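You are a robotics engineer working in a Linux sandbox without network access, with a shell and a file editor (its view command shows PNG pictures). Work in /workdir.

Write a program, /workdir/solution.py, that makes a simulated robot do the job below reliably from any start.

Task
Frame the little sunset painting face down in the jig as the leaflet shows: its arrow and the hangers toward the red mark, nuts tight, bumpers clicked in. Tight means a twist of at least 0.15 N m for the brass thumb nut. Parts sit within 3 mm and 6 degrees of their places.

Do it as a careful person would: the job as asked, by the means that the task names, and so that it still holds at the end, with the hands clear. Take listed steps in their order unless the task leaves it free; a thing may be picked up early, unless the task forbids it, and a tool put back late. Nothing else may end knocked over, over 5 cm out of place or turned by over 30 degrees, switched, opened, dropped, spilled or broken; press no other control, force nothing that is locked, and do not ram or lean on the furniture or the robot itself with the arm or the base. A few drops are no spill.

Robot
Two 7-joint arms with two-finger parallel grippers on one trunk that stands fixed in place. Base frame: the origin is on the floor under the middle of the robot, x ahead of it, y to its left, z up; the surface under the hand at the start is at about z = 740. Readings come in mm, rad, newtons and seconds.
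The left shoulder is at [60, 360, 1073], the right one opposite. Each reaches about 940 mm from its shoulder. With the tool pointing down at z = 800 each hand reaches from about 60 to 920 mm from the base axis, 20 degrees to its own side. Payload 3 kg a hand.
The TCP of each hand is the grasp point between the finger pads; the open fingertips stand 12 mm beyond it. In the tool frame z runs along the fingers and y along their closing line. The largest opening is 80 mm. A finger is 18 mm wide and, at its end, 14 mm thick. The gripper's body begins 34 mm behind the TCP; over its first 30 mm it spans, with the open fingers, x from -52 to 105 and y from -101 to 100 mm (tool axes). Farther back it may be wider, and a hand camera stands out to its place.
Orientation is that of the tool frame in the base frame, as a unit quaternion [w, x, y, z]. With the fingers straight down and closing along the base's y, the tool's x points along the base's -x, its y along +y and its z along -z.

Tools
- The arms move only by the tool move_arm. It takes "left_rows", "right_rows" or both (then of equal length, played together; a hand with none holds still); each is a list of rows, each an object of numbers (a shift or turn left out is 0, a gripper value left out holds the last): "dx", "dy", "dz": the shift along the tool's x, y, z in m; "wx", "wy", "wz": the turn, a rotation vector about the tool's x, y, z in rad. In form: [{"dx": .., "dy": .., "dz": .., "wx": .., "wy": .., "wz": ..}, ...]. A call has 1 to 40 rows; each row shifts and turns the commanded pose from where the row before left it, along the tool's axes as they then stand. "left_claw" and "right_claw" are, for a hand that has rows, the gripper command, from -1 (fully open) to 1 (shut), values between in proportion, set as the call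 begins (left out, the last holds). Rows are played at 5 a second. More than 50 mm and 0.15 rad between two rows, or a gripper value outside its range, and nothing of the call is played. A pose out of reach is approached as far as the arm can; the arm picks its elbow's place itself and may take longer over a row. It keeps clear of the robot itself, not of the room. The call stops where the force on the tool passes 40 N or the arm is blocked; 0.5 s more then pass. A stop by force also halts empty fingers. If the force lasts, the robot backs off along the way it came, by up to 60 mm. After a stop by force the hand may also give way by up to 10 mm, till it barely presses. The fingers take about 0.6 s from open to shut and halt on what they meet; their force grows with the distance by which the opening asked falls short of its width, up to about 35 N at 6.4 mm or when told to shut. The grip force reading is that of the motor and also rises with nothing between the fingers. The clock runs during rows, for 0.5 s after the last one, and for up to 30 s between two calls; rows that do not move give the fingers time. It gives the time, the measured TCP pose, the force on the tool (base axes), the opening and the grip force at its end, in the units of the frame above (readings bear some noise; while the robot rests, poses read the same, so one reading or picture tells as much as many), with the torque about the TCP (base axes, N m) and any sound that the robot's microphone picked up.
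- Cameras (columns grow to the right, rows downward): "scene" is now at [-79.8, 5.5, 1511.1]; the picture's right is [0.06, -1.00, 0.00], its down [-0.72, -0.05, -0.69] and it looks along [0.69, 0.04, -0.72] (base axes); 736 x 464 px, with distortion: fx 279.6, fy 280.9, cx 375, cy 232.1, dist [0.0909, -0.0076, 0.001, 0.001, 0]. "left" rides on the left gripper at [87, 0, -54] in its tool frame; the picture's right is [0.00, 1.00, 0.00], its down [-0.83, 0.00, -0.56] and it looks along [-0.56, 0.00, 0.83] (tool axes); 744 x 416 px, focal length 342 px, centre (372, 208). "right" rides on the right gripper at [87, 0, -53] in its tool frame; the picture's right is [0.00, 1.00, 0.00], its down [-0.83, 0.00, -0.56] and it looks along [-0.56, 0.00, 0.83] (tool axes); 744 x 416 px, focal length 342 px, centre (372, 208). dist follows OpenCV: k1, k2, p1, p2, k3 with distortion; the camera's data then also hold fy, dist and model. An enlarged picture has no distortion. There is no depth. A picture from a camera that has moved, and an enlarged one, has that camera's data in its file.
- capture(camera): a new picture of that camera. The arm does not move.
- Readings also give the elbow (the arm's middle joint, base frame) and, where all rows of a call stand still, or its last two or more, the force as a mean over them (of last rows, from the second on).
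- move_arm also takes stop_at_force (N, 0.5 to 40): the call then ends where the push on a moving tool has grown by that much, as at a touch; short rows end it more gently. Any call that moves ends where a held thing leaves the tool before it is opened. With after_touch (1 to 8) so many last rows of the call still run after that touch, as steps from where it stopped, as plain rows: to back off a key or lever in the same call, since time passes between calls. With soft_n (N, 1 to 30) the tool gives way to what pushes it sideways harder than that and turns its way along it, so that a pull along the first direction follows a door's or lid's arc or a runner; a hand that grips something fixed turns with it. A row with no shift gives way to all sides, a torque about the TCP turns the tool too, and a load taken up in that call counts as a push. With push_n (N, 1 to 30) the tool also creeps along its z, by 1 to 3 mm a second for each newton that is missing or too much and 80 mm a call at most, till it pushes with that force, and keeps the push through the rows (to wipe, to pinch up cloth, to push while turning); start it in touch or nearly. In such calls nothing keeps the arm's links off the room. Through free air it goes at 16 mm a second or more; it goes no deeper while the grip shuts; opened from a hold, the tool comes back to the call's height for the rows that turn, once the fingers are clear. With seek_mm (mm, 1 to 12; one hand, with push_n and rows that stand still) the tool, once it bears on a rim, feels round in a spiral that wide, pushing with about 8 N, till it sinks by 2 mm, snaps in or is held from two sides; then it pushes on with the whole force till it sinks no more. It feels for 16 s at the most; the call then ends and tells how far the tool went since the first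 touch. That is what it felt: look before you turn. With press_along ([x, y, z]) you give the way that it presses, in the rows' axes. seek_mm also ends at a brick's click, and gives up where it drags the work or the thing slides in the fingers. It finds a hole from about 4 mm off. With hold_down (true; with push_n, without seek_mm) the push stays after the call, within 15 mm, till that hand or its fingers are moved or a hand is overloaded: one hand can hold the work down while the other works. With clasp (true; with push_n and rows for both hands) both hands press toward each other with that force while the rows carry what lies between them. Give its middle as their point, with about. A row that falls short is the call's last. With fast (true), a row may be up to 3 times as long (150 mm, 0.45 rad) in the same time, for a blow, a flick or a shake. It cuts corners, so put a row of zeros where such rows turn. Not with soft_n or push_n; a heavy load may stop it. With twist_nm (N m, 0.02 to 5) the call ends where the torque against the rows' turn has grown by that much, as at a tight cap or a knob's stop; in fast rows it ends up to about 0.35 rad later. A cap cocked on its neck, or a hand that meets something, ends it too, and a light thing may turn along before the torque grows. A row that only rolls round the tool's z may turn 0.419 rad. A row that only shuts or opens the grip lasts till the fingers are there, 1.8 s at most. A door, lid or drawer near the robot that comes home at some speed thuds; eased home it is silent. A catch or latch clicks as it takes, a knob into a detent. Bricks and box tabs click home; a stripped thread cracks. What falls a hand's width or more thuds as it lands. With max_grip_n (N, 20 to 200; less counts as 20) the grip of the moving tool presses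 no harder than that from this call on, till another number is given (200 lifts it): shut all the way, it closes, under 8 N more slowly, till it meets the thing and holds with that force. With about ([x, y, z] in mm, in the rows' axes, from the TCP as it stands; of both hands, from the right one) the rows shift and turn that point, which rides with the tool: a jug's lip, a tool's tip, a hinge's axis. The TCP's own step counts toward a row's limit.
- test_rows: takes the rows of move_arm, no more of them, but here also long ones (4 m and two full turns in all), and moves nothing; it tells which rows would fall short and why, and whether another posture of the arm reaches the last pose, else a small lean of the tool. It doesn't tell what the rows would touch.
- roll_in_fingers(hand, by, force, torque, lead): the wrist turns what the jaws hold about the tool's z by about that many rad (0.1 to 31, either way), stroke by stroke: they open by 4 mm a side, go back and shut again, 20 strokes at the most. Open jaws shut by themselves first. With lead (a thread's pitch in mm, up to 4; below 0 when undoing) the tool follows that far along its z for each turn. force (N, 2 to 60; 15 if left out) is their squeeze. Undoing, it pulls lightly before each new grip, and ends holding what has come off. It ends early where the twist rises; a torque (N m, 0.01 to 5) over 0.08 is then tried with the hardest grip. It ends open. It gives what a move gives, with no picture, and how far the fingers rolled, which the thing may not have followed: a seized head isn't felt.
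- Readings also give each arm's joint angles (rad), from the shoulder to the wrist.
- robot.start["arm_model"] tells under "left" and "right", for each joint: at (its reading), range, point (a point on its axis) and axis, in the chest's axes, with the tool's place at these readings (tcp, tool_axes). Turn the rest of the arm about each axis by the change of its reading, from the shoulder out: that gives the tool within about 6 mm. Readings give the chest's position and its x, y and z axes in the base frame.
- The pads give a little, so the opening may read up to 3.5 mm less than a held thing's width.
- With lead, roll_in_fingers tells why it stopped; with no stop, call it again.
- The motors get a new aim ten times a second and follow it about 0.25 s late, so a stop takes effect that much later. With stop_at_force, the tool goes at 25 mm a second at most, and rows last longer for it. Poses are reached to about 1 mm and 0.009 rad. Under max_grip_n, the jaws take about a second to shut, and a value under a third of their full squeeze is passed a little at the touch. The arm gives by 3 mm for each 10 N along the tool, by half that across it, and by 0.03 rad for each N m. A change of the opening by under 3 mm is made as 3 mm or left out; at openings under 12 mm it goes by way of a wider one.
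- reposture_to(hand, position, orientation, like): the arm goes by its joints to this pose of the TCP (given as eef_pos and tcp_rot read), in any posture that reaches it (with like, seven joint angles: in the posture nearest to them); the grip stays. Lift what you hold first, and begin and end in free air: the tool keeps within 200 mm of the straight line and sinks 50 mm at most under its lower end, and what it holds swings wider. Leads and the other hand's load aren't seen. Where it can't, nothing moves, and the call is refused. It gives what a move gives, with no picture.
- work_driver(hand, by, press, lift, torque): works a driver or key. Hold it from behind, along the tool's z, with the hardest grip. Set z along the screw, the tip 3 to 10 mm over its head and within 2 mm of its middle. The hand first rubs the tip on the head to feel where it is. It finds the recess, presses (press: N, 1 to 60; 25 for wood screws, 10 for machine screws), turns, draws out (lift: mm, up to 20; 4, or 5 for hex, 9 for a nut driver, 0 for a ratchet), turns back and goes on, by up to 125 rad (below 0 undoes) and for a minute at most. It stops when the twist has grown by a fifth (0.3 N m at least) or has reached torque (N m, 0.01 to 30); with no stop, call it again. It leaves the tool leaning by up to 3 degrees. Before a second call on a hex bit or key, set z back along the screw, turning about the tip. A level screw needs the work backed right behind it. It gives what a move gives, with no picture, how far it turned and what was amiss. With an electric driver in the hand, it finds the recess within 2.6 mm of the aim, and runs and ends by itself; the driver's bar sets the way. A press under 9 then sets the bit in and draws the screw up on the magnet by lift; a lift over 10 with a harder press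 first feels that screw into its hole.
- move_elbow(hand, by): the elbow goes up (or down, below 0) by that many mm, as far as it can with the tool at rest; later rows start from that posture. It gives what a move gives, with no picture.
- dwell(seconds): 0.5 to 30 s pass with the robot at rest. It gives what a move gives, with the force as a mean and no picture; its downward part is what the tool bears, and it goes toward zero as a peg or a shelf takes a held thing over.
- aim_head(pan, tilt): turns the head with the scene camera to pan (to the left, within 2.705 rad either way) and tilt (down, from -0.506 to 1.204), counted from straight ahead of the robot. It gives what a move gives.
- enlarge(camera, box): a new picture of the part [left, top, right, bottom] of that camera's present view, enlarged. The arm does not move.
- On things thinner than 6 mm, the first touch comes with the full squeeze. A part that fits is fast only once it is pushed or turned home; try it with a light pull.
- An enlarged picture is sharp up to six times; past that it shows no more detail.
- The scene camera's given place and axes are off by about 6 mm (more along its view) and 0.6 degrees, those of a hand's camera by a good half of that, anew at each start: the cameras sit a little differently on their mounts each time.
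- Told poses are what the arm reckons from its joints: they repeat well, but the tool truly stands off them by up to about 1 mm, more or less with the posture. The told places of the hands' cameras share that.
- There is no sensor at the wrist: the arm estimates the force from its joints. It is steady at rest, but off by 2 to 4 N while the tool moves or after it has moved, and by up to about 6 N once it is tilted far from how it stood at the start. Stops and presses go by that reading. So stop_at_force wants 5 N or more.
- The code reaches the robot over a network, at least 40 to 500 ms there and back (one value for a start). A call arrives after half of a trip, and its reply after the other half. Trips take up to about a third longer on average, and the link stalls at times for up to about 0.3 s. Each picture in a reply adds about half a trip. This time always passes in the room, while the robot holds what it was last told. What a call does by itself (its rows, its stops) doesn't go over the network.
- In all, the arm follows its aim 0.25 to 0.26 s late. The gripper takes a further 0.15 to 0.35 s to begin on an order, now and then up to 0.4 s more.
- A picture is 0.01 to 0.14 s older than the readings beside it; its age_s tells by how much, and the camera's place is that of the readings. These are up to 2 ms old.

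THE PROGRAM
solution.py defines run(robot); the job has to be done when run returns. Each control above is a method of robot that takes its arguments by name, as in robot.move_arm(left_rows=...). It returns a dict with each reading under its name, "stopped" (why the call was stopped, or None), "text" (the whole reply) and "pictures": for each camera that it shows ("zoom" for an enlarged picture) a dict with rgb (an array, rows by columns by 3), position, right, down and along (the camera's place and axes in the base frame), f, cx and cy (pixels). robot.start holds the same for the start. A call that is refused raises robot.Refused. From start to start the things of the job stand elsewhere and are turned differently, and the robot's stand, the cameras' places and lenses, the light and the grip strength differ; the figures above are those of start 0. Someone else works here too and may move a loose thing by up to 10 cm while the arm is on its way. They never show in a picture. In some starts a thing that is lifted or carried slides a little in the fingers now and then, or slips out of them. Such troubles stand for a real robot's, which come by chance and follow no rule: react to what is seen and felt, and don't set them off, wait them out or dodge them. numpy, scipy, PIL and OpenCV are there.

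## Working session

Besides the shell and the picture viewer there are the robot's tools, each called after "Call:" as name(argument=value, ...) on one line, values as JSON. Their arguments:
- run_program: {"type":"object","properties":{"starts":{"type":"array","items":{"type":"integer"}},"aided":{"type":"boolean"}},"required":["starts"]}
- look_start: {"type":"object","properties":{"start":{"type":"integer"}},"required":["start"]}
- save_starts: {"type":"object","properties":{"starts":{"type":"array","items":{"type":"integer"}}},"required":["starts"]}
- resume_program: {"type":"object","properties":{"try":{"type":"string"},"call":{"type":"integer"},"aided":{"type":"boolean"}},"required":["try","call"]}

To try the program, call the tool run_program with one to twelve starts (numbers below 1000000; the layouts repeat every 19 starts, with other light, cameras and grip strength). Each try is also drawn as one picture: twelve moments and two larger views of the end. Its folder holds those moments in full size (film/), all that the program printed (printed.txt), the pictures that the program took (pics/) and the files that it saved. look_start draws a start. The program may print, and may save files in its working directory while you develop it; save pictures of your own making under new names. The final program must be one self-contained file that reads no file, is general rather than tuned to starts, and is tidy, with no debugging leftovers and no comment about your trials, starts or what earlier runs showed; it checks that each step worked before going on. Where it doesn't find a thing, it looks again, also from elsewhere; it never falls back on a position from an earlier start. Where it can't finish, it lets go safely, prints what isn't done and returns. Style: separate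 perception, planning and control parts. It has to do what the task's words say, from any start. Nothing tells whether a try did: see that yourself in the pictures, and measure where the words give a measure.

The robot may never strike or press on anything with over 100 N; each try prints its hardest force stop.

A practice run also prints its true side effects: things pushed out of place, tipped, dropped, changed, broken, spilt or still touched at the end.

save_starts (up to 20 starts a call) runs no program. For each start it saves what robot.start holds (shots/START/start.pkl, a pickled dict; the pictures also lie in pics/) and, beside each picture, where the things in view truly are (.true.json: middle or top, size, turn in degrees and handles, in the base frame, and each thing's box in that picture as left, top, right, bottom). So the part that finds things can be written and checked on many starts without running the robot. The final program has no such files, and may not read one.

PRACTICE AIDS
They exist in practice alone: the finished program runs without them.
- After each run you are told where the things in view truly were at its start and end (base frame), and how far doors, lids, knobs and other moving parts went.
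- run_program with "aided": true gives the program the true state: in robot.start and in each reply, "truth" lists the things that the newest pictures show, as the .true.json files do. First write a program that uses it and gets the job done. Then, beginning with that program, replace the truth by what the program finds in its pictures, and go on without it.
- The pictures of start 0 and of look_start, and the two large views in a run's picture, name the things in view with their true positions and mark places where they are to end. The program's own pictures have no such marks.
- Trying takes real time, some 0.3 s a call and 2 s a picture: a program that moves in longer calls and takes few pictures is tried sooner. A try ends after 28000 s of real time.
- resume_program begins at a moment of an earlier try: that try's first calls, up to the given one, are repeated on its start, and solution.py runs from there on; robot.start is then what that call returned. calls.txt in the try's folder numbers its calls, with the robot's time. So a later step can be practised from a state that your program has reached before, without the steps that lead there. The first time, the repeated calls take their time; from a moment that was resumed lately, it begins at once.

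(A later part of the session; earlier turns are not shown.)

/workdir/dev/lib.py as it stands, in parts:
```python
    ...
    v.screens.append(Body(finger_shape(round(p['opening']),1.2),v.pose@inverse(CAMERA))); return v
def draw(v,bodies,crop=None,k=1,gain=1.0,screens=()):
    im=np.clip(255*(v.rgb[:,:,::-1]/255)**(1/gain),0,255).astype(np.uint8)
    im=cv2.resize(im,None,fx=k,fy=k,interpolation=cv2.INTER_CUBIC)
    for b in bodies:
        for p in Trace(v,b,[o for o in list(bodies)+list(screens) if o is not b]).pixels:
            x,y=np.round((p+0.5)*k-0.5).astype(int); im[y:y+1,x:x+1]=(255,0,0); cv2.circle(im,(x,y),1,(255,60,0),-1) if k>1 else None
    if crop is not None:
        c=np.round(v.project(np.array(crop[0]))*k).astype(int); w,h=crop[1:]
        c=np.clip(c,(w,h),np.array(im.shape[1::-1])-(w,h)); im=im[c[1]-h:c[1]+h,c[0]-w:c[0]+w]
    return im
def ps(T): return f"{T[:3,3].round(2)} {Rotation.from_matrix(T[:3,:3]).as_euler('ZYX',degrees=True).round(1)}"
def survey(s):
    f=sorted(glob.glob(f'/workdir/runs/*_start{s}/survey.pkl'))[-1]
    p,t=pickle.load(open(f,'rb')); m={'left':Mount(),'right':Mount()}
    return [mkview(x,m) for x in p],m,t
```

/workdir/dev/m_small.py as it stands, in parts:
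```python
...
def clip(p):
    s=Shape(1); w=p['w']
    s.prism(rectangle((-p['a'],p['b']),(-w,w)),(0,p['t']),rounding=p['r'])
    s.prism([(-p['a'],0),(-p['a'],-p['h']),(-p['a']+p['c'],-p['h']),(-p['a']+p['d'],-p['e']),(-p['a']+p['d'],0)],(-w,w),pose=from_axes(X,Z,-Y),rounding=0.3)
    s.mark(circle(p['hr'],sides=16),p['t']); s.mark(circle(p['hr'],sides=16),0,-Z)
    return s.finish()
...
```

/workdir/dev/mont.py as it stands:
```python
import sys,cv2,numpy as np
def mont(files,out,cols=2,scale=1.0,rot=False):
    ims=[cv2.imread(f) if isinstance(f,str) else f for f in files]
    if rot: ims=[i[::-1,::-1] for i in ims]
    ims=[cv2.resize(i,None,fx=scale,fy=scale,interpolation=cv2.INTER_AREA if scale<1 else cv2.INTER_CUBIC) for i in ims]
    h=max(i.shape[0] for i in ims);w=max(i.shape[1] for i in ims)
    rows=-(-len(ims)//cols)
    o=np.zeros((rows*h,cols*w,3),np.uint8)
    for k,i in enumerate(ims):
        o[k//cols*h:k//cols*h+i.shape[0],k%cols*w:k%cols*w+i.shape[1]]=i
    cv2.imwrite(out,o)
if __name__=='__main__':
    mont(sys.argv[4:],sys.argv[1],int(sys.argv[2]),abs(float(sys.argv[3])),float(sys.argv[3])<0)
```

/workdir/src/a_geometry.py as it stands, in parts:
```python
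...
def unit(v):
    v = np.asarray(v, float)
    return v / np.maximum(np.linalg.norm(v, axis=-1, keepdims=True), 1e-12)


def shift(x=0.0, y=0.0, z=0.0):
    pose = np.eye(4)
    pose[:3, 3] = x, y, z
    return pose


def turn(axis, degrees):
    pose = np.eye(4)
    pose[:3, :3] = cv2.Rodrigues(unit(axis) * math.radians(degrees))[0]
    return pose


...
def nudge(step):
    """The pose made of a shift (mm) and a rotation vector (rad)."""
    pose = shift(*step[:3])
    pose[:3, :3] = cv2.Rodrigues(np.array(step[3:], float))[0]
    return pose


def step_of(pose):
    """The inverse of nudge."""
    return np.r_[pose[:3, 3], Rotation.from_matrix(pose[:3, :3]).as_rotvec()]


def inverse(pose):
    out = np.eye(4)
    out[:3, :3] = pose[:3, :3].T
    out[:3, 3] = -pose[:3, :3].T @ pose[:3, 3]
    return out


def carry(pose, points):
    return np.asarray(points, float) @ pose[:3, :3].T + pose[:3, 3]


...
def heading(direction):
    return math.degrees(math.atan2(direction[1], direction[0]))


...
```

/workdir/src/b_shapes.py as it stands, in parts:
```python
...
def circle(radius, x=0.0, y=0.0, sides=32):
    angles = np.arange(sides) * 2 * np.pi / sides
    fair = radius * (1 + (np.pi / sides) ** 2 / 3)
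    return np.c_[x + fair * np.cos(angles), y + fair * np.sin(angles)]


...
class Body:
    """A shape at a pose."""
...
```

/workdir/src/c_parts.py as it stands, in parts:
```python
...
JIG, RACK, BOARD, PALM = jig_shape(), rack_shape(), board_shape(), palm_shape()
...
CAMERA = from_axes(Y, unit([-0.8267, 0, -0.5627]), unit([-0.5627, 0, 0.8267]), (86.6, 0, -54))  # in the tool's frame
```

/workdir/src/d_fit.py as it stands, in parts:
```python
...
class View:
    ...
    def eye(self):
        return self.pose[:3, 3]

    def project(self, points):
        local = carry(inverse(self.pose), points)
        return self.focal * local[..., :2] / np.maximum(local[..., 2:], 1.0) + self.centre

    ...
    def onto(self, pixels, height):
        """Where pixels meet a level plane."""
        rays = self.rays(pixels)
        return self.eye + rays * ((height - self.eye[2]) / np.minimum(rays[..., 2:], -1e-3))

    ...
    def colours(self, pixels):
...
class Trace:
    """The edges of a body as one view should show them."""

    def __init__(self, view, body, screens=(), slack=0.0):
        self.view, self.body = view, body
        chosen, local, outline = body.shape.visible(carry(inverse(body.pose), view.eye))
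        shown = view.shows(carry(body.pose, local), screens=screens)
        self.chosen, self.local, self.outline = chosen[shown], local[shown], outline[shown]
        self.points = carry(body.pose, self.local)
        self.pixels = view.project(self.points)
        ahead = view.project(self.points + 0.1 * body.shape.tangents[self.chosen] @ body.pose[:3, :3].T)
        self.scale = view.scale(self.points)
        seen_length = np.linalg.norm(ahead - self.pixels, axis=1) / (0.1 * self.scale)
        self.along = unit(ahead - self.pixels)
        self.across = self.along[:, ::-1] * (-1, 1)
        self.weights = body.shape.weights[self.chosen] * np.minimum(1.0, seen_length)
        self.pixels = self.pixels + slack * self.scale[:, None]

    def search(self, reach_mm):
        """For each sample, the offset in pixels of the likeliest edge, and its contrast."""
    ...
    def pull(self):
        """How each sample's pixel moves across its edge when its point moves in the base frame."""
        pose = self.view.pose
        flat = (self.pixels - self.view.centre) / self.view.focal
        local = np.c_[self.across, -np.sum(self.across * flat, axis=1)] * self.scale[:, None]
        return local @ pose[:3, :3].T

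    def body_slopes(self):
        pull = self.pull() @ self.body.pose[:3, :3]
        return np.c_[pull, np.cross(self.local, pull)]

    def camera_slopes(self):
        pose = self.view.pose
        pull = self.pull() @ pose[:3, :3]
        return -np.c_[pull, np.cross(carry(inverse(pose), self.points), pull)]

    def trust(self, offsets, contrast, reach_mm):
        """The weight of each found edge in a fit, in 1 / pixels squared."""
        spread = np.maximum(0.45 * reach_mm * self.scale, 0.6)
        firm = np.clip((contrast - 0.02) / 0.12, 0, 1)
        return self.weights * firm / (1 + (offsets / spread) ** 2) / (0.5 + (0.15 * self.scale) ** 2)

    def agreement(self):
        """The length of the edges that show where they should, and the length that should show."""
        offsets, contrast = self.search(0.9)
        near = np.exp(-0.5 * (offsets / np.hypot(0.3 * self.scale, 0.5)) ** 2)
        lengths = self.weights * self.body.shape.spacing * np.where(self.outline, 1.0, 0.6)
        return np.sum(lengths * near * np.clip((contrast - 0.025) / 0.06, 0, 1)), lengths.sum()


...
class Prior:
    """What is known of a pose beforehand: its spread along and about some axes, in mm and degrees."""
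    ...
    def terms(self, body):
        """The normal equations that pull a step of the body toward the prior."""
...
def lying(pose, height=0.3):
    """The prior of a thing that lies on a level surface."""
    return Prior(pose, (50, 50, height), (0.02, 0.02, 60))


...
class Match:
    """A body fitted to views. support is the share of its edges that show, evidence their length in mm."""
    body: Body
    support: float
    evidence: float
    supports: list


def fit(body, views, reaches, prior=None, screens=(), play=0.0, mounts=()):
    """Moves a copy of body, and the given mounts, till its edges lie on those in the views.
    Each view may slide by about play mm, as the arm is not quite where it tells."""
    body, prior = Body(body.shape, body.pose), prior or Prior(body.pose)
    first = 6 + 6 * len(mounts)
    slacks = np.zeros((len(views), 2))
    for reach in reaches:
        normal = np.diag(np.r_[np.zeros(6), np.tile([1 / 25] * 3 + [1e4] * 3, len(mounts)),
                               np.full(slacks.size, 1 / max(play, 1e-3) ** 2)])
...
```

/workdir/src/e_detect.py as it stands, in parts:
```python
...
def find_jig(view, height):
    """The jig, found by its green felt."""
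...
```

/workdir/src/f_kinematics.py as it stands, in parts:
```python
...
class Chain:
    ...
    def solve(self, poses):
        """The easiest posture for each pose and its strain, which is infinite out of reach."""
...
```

View /workdir/pics/m.png

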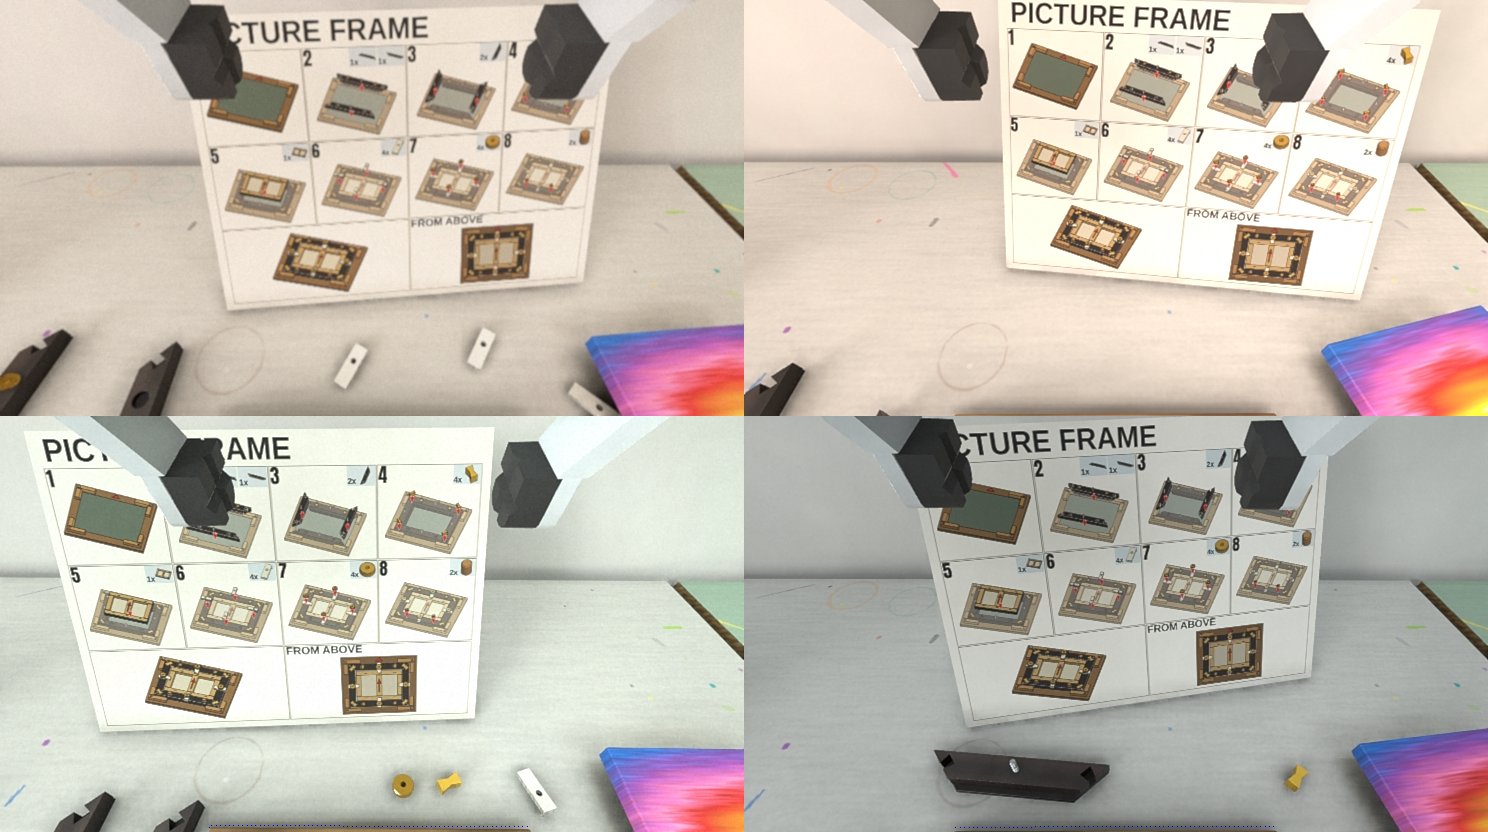

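```bash
cd /workdir; cat > /tmp/t.py <<'E'
exec(open('/workdir/dev/lib.py').read())
for s in (3,0):
    vs,m,tr=survey(s); wide=[v for v in vs if v.p['box'] is None]
    j=find_jig(wide[0],752); t=time.time(); ms=list(m.values())
    r=fit(j,wide,(10,8,6,4,3,2,1.5),lying(j.pose,10),mounts=ms,play=0.3)
    print(s,ps(r.body.pose))
    for v in wide:
        if len(Trace(v,r.body).chosen)<150: continue
        a=fit(r.body,[v],(4,3,2,1.5,1,1))
        print(v.p['side'],v.p['tag'],v.p['f'],v.p['age_s'],round(a.support,2),step_of(inverse(r.body.pose)@a.body.pose)*[1,1,1,57,57,57],step_of(inverse(CAMERA)@inverse(v.p['tool'])@v.told)*[1,1,1,57,57,57])
E
python3 /tmp/t.py; cat runs/011_start3/calls.txt | head -12 | cut -c1-250
```

```text
3 [524.9  108.27 755.81] [ 0.1 -0.1  0. ]
left first 341.5 0.054 0.74 [-0.46 -0.46  0.09 -0.06 -0.17 -0.05] [ 0.36 -0.31 -0.21  0.01 -0.04 -0.02]
left near60 341.5 0.028 0.8 [ 0.99 -0.99 -0.09  0.17  0.01 -0.11] [ 0.33 -0.59 -0.29  0.05 -0.1   0.06]
left near400 341.5 0.042 0.81 [ 0.75 -1.29  0.37 -0.4   0.15 -0.14] [ 0.3  -0.72 -0.59  0.02 -0.09  0.  ]
left far400 341.5 0.045 0.56 [-0.92  1.96  1.1   0.25  0.05 -0.13] [-0.52  0.54 -0.02  0.02  0.15  0.02]
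left far60 341.5 0.042 0.4 [-1.05 -1.73  1.18 -0.46  0.04  0.07] [-0.61  0.36  0.04 -0.03  0.15  0.17]
left cal-90 341.5 0.053 0.64 [ 2.12 -1.5   0.99 -0.19 -0.3   0.  ] [-0.4  -0.26 -0.19 -0.07 -0.08 -0.01]
left cal-25 341.5 0.044 0.79 [-0.68 -0.6   0.24  0.05  0.09  0.05] [-0.18 -0.2  -0.24  0.01  0.02  0.01]
right near-180 341.5 0.043 0.48 [-1.61 -3.87  2.81 -0.2   0.31  0.13] [ 0.43 -0.33  0.75  0.04 -0.14  0.02]
right near-420 341.5 0.04 0.44 [-2.99 -0.37  1.88 -0.37  0.45  0.18] [ 0.35 -0.65  0.37  0.1  -0.05 -0.01]
right far-420 341.5 0.019 0.7 [ 0.11  0.51  0.59  0.45 -0.16  0.37] [-0.46  0.01  0.68  0.02  0.05 -0.  ]
right far-180 341.5 0.047 0.63 [ 1.89 -0.76 -0.31  0.66 -0.59  0.11] [-0.52  0.29  1.04  0.03  0.03  0.02]
right cal90 341.5 0.037 0.4 [ 0.76  0.59  1.68 -0.57  0.2  -0.23] [ 0.64  0.13  0.62  0.15 -0.01  0.02]
right cal25 341.5 0.028 0.36 [-1.86 -0.24 -1.38  1.14 -0.88  0.39] [ 0.45 -0.44  0.3   0.11  0.02 -0.07]
0 [674.06 204.4  754.92] [ 0.   0.  -0.1]
left first 341.5 0.095 0.66 [-1.57  0.28  0.26 -0.3  -0.   -0.06] [-0.37 -0.67  0.14 -0.03 -0.08 -0.09]
left near60 341.5 0.11 0.73 [ 0.88 -0.22 -0.05  0.14  0.04 -0.01] [-0.17 -0.59 -0.09 -0.03 -0.1  -0.02]
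left near400 341.5 0.116 0.64 [ 1.22 -0.98  0.68 -0.6   0.22  0.06] [-0.27 -0.73  0.25 -0.05  0.06  0.03]
left far400 341.5 0.116 0.7 [ 0.64  0.21  3.46 -1.23 -0.43  0.06] [-0.08  0.16 -0.21  0.14  0.1   0.01]
left far60 341.5 0.095 0.72 [ 1.17  0.49 -0.05  0.02 -0.15  0.02] [0.2  0.05 0.07 0.09 0.06 0.05]
left cal-90 341.5 0.092 0.73 [ 0.19  2.25  0.01  0.46 -0.23  0.05] [-0.58  0.17  0.16  0.02  0.08  0.04]
left cal-25 341.5 0.092 0.72 [-1.46  0.65 -0.11  0.17  0.22  0.03] [-0.21  0.03  0.02 -0.08  0.02 -0.09]
right near-180 341.5 0.1 0.61 [ 0.83  1.37 -0.73  0.47 -0.38  0.07] [-0.29 -0.66  0.28 -0.02  0.06 -0.07]
right near-420 341.5 0.108 0.85 [ 1.34  1.98  1.23  1.04 -0.42 -0.01] [-0.07 -0.79  0.61 -0.04 -0.04  0.02]
right far-420 341.5 0.093 0.45 [-1.15  0.35  2.76  2.23  0.57  0.34] [0.07 0.29 0.53 0.08 0.08 0.01]
right far-180 341.5 0.107 0.48 [ 0.06 -2.31  2.08 -0.16  0.45  0.05] [ 0.21  0.17  0.35  0.1   0.05 -0.01]
right cal90 341.5 0.087 0.76 [-0.09  1.12 -3.95  0.35  0.29  0.4 ] [ 0.56 -0.64  0.38  0.02 -0.01 -0.06]
right cal25 341.5 0.085 0.82 [ 1.85  1.4  -3.38  0.46 -0.25  0.43] [-0.11 -0.71  0.28 -0.05 -0.05 -0.05]
1 2.6 s reposture_to
2 4.7 s reposture_to
3 6.1 s move_arm
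4 6.5 s capture
5 8.9 s reposture_to
6 10.2 s move_arm
7 10.6 s capture
8 12.8 s reposture_to
9 14.1 s move_arm
10 14.5 s capture
11 15.2 s enlarge
12 15.9 s enlarge
```

```bash
cd /workdir; cat > /tmp/t.py <<'E'
exec(open('/workdir/dev/lib.py').read())
from scipy.optimize import least_squares
for s in (0,1,2,3):
    vs,m,tr=survey(s); wide=[v for v in vs if v.p['box'] is None]
    j=find_jig(wide[0],752); t=time.time(); ms=list(m.values())
    r=fit(j,wide,(12,10,8,8,6,6,4,4,3,2,1.5),lying(j.pose,10),mounts=ms,play=3)
    obs=[]
    for v in wide:
        if len(Trace(v,r.body).chosen)<250: continue
        a=max((fit(r.body,[v],rr) for rr in ((4,3,2,1.5,1,1),(10,8,6,4,3,2,1.5,1,1))),key=lambda a:a.support)
        grp=[w for w in vs if w.p['tag']==v.p['tag']]
        a=fit(a.body,grp,(1,1,.7))
        t=Trace(v,a.body); obs.append((v,t.local[::5],t.pixels[::5],a.support))
    for mode in ('told','tool'):
        def res(x,show=False):
            J=nudge(x[:6]); out=[]
            for v,L,px,sup in obs:
                c=(v.told if mode=='told' else v.p['tool']@CAMERA)@nudge(x[6:12] if v.p['side']=='left' else x[12:18])
                l=carry(inverse(c)@J,L); d=(v.focal*l[:,:2]/l[:,2:]+v.centre-px)*l[:,2:]/v.focal
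                if show: print('   ',v.p['side'],v.p['tag'],round(sup,2),d.mean(0),d.std(0),(v.told-v.p['tool']@CAMERA)[:3,3])
                out.append(d.ravel())
            return np.concatenate(out)
        o=least_squares(res,np.r_[step_of(r.body.pose),np.zeros(12)],x_scale=[1,1,1,.003,.003,.003]*3)
        k=np.array([1,1,1,57,57,57]); print(s,mode,np.sqrt(np.mean(o.fun**2)).round(3),o.x[:6]*k,o.x[6:12]*k,o.x[12:]*k)
        if mode=='told' and s in(0,3): res(o.x,True)
E
python3 /tmp/t.py
```

```text
0 told 1.044 [675.14 204.87 752.81  -0.1    0.11   0.11] [ 3.13  0.9   7.56  0.15  0.1  -0.09] [-4.94  0.27 -4.83  0.39  0.61  0.23]
    left first 0.67 [0.1  0.35] [0.33 0.41] [-0.61 -0.36 -0.31]
    left near60 0.74 [-0.13 -0.17] [0.4  0.12] [-0.59 -0.17  0.09]
    left near400 0.68 [ 0.19 -0.54] [0.47 0.12] [-0.73 -0.27 -0.25]
    left far400 0.66 [-0.75 -0.08] [0.39 0.05] [-0.2   0.08  0.18]
    left far60 0.76 [-0.39 -0.3 ] [0.29 0.13] [-0.05 -0.2  -0.07]
    left cal-90 0.73 [0.16 0.13] [0.28 0.38] [-0.58 -0.23 -0.04]
    left cal-25 0.73 [0.3  0.11] [0.21 0.25] [-0.05 -0.21  0.01]
    right near-180 0.65 [-0.35  0.02] [0.61 0.72] [-0.6  -0.29 -0.39]
    right near-420 0.83 [-0.47 -0.44] [0.51 0.16] [-0.79 -0.07 -0.61]
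    right far-420 0.55 [3.04 0.61] [0.9  2.06] [-0.29 -0.07 -0.53]
    right far-180 0.46 [-0.87 -0.24] [2.58 1.68] [-0.17 -0.21 -0.35]
    right cal90 0.76 [-0.15  0.36] [1.19 1.16] [-0.56 -0.25 -0.71]
    right cal25 0.82 [ 0.39 -0.24] [1.1 0.8] [-0.23 -0.23 -0.7 ]
0 tool 1.099 [675.15 205.38 752.39  -0.09   0.23   0.09] [ 2.96  0.92  8.04  0.23  0.12 -0.1 ] [-4.74 -0.04 -4.03  0.43  0.63  0.21]
1 told 0.224 [575.65 104.95 751.97  -0.03   0.04   0.01] [ 1.71 -0.56  2.73  0.14 -0.25 -0.17] [-0.61  1.77 -2.39  0.   -0.15 -0.12]
1 tool 0.245 [574.98 105.01 752.48  -0.07   0.03  -0.02] [ 1.71 -0.3   1.96  0.2  -0.24 -0.13] [-0.6   1.54 -2.31  0.06 -0.14 -0.1 ]
2 told 1.214 [674.8  105.08 754.31  -0.01   0.25  -0.1 ] [-3.09  2.27 -2.7   0.16 -0.03 -0.19] [ 3.58  1.23 -5.61 -0.16 -0.48  0.03]
2 tool 1.246 [675.02 105.91 753.94  -0.03   0.18  -0.1 ] [-2.93  1.17 -2.32  0.09 -0.01 -0.19] [ 3.55  0.89 -4.64 -0.13 -0.48 -0.02]
3 told 2.786 [522.88 106.98 757.94  -0.3    0.05   0.08] [-7.45 -1.   -5.65  0.33  0.44 -0.13] [ 4.62  5.56 -6.06  0.4   0.02  0.11]
    left first 0.74 [ 0.15 -0.11] [0.4 0.4] [-0.36  0.36  0.12]
    left near60 0.68 [ 1.58 -2.21] [0.35 0.36] [-0.59  0.33  0.29]
    left near400 0.23 [-1.59  0.08] [5.16 2.83] [-0.72  0.3   0.59]
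    left far400 0.33 [ 4.74 -1.71] [2.71 3.51] [-0.5   0.52  0.21]
    left far60 0.74 [-3.77  1.05] [0.97 0.5 ] [-0.36  0.61  0.02]
    left cal-90 0.58 [-0.61  0.28] [2.15 0.79] [-0.4   0.32  0.01]
    left cal-25 0.79 [1.19 1.39] [0.85 0.51] [-0.36 -0.03  0.03]
    right near-180 0.76 [-0.25 -1.02] [0.45 0.15] [-0.33  0.43 -0.75]
    right near-420 0.45 [0.85 4.01] [0.38 1.9 ] [-0.65  0.35 -0.37]
    right far-420 0.55 [-0.75  1.99] [0.86 2.02] [-0.13  0.46 -0.67]
    right far-180 0.56 [-1.29  2.19] [2.05 2.19] [-0.46  0.52 -0.98]
    right cal90 0.39 [ 0.2  -6.74] [1.25 0.46] [-0.64  0.5  -0.39]
    right cal25 0.81 [0.96 4.14] [1.37 0.66] [-0.28  0.37 -0.52]
3 tool 2.866 [523.44 107.13 757.91  -0.25   0.02   0.05] [-7.6  -1.36 -6.15  0.28  0.47 -0.08] [ 4.94  5.32 -5.28  0.44 -0.03  0.15]
```

```bash
cd /workdir; python3 - <<'E'
s=open('/workdir/src/d_fit.py').read()
s=s.replace('screens=(), slack=0.0):','screens=()):').replace('''        self.pixels = self.pixels + slack * self.scale[:, None]
''','')
s=s[:s.index('def fit(')]+'''def fit(body, views, reaches, prior=None, screens=(), play=0.3, mounts=(), slacks=None):
    """Moves a copy of body, and the given mounts, till its edges lie on those in the views.
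    Each view has a slack of about play mm, as the arm is not quite where it tells."""
    body, prior = Body(body.shape, body.pose), prior or Prior(body.pose)
    first = 6 + 6 * len(mounts)
    slacks = np.zeros((len(views), 3)) if slacks is None else np.array(slacks)

    def traces():
        return [Trace(view, Body(body.shape, shift(*slack) @ body.pose), screens) for view, slack in zip(views, slacks)]

    for reach in reaches:
        normal = np.diag(np.r_[np.zeros(6), np.tile([1 / 25] * 3 + [1e4] * 3, len(mounts)),
                               np.full(slacks.size, 1 / play ** 2)])
        right = -np.diag(normal) * np.concatenate(
            [np.zeros(6), *(step_of(mount.correction) for mount in mounts), slacks.ravel()])
        normal[:6, :6], right[:6] = prior.terms(body)
        for k, trace in enumerate(traces()):
            offsets, contrast = trace.search(reach)
            slopes = np.zeros((len(offsets), len(right)))
            slopes[:, :6] = trace.body_slopes()
            slopes[:, first + 3 * k:first + 3 * k + 3] = trace.pull()
            if trace.view.mount in mounts:
                slopes[:, 6 + 6 * mounts.index(trace.view.mount):][:, :6] = trace.camera_slopes()
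            weighted = slopes.T * trace.trust(offsets, contrast, reach)
            normal += weighted @ slopes
            right += weighted @ offsets
        step = np.linalg.solve(normal, right)
        body.pose = body.pose @ nudge(step[:6])
        for k, mount in enumerate(mounts):
            mount.correction = mount.correction @ nudge(step[6 + 6 * k:12 + 6 * k])
        slacks += step[first:].reshape(-1, 3)
    shown, expected = np.transpose([trace.agreement() for trace in traces()])
    return Match(body, shown.sum() / max(expected.sum(), 1e-6), shown.sum(), shown / np.maximum(expected, 1e-6), slacks)


class EdgeField:
    """How strongly a square of a view shows an edge in each of eight directions."""

    def __init__(self, view, point, radius, density):
        scale = view.scale(point)
        self.zoom = min(1.0, density / scale)
        self.half = math.ceil(radius * scale * self.zoom) + 2
        self.centre = view.project(point)
        size = 2 * self.half + 1
        source = cv2.GaussianBlur(view.rgb, (0, 0), 0.7 / self.zoom) if self.zoom < 0.9 else view.image
        warp = np.c_[np.eye(2) * self.zoom, self.half - self.zoom * self.centre]
        patch = cv2.warpAffine(source, warp, (size, size), borderMode=cv2.BORDER_REPLICATE)
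        dx, dy = (cv2.Sobel(patch, cv2.CV_32F, *order, scale=0.25) for order in ((1, 0), (0, 1)))
        xx, xy, yy = (np.sum(a * b, axis=2) for a, b in ((dx, dx), (dx, dy), (dy, dy)))
        slopes = np.array([np.sqrt(np.maximum(c * c * xx + 2 * c * s * xy + s * s * yy, 0))
                           for c, s in circle(1, sides=16)[:8].tolist()]) / (patch.mean(2) + 25)
        strength = np.clip((slopes - 1.5 * np.roll(slopes, 4, axis=0) - 0.01) / 0.12, 0, 1) ** 0.7
        self.strength = np.array([cv2.GaussianBlur(layer, (0, 0), 0.6) for layer in strength]).ravel()
        self.size = size

    def scores(self, trace, shifts):
        """The mean strength under a trace for each shift of it, in pixels of this field."""
        keep = slice(None, None, 1 + len(trace.pixels) // 160)
        x, y = np.round((trace.pixels[keep] - self.centre) * self.zoom + self.half).astype(int).T
        layer = np.round(np.arctan2(*trace.across[keep].T[::-1]) * 8 / np.pi).astype(int) % 8
        places = ((layer * self.size + y) * self.size + x)[:, None] + shifts @ (1, self.size)
        weights = trace.weights[keep] * np.where(trace.outline[keep], 1.0, 0.6)
        return weights @ self.strength.take(places, mode="clip") / (weights.sum() + 3)


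def hunt(view, bodies, reach, screens=(), density=2.0):
    """Slides each body level, by up to reach mm, to where its edges show best.
    Returns pairs of score and body, the best first."""
    point = np.mean([body.middle for body in bodies], axis=0)
    radius = max(1.15 * body.shape.radius + np.linalg.norm(body.middle - point) for body in bodies)
    edges = EdgeField(view, point, radius + reach, density)
    span = math.ceil(reach * view.scale(point) * edges.zoom)
    shifts = np.argwhere(np.hypot(*np.mgrid[-span:span + 1, -span:span + 1]) <= span) - span
    found = []
    for body in bodies:
        trace = Trace(view, body, screens)
        scores = edges.scores(trace, shifts)
        middle = body.middle
        offset = view.onto(view.project(middle) + shifts[scores.argmax()] / edges.zoom, middle[2]) - middle
        found.append((scores.max(), Body(body.shape, shift(*offset) @ body.pose)))
    return sorted(found, key=lambda pair: -pair[0])


'''
s=s.replace("    supports: list\n","    supports: np.ndarray\n    slacks: np.ndarray\n")
open('/workdir/src/d_fit.py','w').write(s)
E
cat >> src/e_detect.py <<'E'
def calibrate(jig, views):
    """Fits the jig and the mounts of the cameras to views from many sides."""
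    views = [view for view in views if len(Trace(view, jig).chosen) > 250]
    mounts = list({view.mount: None for view in views})
    for reach, depths in ((14, (-12, -8, -4, 0, 4, 8, 12)), (6, (-3, 0, 3))):
        slacks = []
        for view in views:
            sight = unit(jig.middle - view.eye)
            best = hunt(view, [Body(JIG, shift(*depth * sight) @ jig.pose) for depth in depths], reach)[0][1]
            slacks.append(best.middle - jig.middle)
        match = fit(jig, views, (3, 2, 2, 1.5, 1, 1), lying(jig.pose, 10), mounts=mounts, slacks=slacks)
        jig = match.body
    return match


E
cat > /tmp/t.py <<'E'
exec(open('/workdir/dev/lib.py').read())
for s in range(4):
    vs,m,tr=survey(s); wide=[v for v in vs if v.p['box'] is None]
    j=find_jig(wide[0],752); t=time.time(); ms=list(m.values())
    r=calibrate(j,wide)
    print(s,ps(r.body.pose),round(r.support,2),[step_of(x.correction)*[1,1,1,57,57,57] for x in ms],round(time.time()-t,1)); print(r.supports,np.linalg.norm(r.slacks,axis=1))
E
python3 /tmp/t.py
```

```text
0 [675.03 204.42 751.88] [-0.  -0.1 -0. ] 0.71 [array([ 2.71,  1.54,  7.85,  0.3 ,  0.15, -0.02]), array([-0.59, -1.94, -7.09,  0.11, -0.18,  0.28])] 1.7
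[0.64 0.72 0.63 0.66 0.73 0.72 0.72 0.61 0.85 0.8  0.68 0.76 0.82] [0.44 0.19 0.18 0.32 0.26 0.23 0.3  0.57 0.39 0.16 0.42 0.4  0.31]
1 [575.51 104.99 751.78] [ 0. -0. -0.] 0.75 [array([ 1.75, -0.23,  2.51,  0.22, -0.25, -0.14]), array([-0.62,  1.55, -2.52, -0.  , -0.14, -0.15])] 1.6
[0.71 0.76 0.77 0.7  0.65 0.76 0.78 0.74 0.84 0.84 0.64 0.81 0.82] [0.51 0.22 0.54 0.31 0.2  0.37 0.32 0.43 0.29 0.44 0.64 0.39 0.22]
2 [675.   104.32 752.59] [ 0. -0.  0.] 0.78 [array([-2.56,  1.8 , -1.01,  0.16, -0.18, -0.29]), array([ 0.4 ,  0.84, -7.91, -0.22,  0.2 ,  0.03])] 1.6
[0.68 0.8  0.81 0.64 0.79 0.81 0.78 0.74 0.88 0.85 0.75 0.82 0.84] [0.51 0.24 0.34 0.71 0.6  0.22 0.51 0.51 0.35 0.38 0.54 0.51 0.57]
3 [524.7  104.79 752.4 ] [ 0.  -0.1 -0. ] 0.76 [array([-3.18, -2.77,  1.32,  0.19, -0.33, -0.18]), array([ 1.72,  3.6 ,  1.72, -0.14,  0.31,  0.21])] 1.6
[0.74 0.8  0.81 0.72 0.69 0.8  0.78 0.75 0.84 0.7  0.63 0.8  0.81] [0.67 0.28 0.47 0.65 0.86 0.26 0.32 0.77 0.33 0.51 0.83 0.52 0.67]
```

```bash
cd /workdir; cat > /tmp/t.py <<'E'
exec(open('/workdir/dev/lib.py').read())
from scipy.optimize import least_squares
vs,m,tr=survey(2); wide=[v for v in vs if v.p['box'] is None]
r=calibrate(find_jig(wide[0],752),wide); v=wide[1]
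f=lambda x,y:np.array([743-x,415-y],float)
bl,br=v.onto(f(100,315),740),v.onto(f(475,302),740); print(bl,br,np.linalg.norm(bl-br))
def res(x):
    T=shift(*(bl+br)/2)@turn(Z,heading(bl-br)-90)@turn(Y,x[0]); W=np.linalg.norm(bl-br)/2
    return (v.project(carry(T,[(0,W,x[1]),(0,-W,x[1])]))-[f(25,15),f(494,11)]).ravel()
o=least_squares(res,[30,300]); print(o.x,o.fun)
T=shift(*(bl+br)/2)@turn(Z,heading(bl-br)-90)@turn(Y,o.x[0])
ys,zs=np.meshgrid(np.arange(210,-210,-.5),np.arange(330,-10,-.5))
im=v.colours(v.project(carry(T,np.stack([0*ys,ys,zs],-1))))
cv2.imwrite('/workdir/pics/m.png',im[:,:,::-1])
E
python3 /tmp/t.py
```

```text
[892.36 409.62 740.  ] [911.29 -18.62 740.  ] 428.6533729769509
[ 30.43 305.67] [-0.3   0.18 -0.75 -0.17][ WARN:0@2.582] global loadsave.cpp:1063 imwrite_ Unsupported depth image for selected encoder is fallbacked to CV_8U.
```

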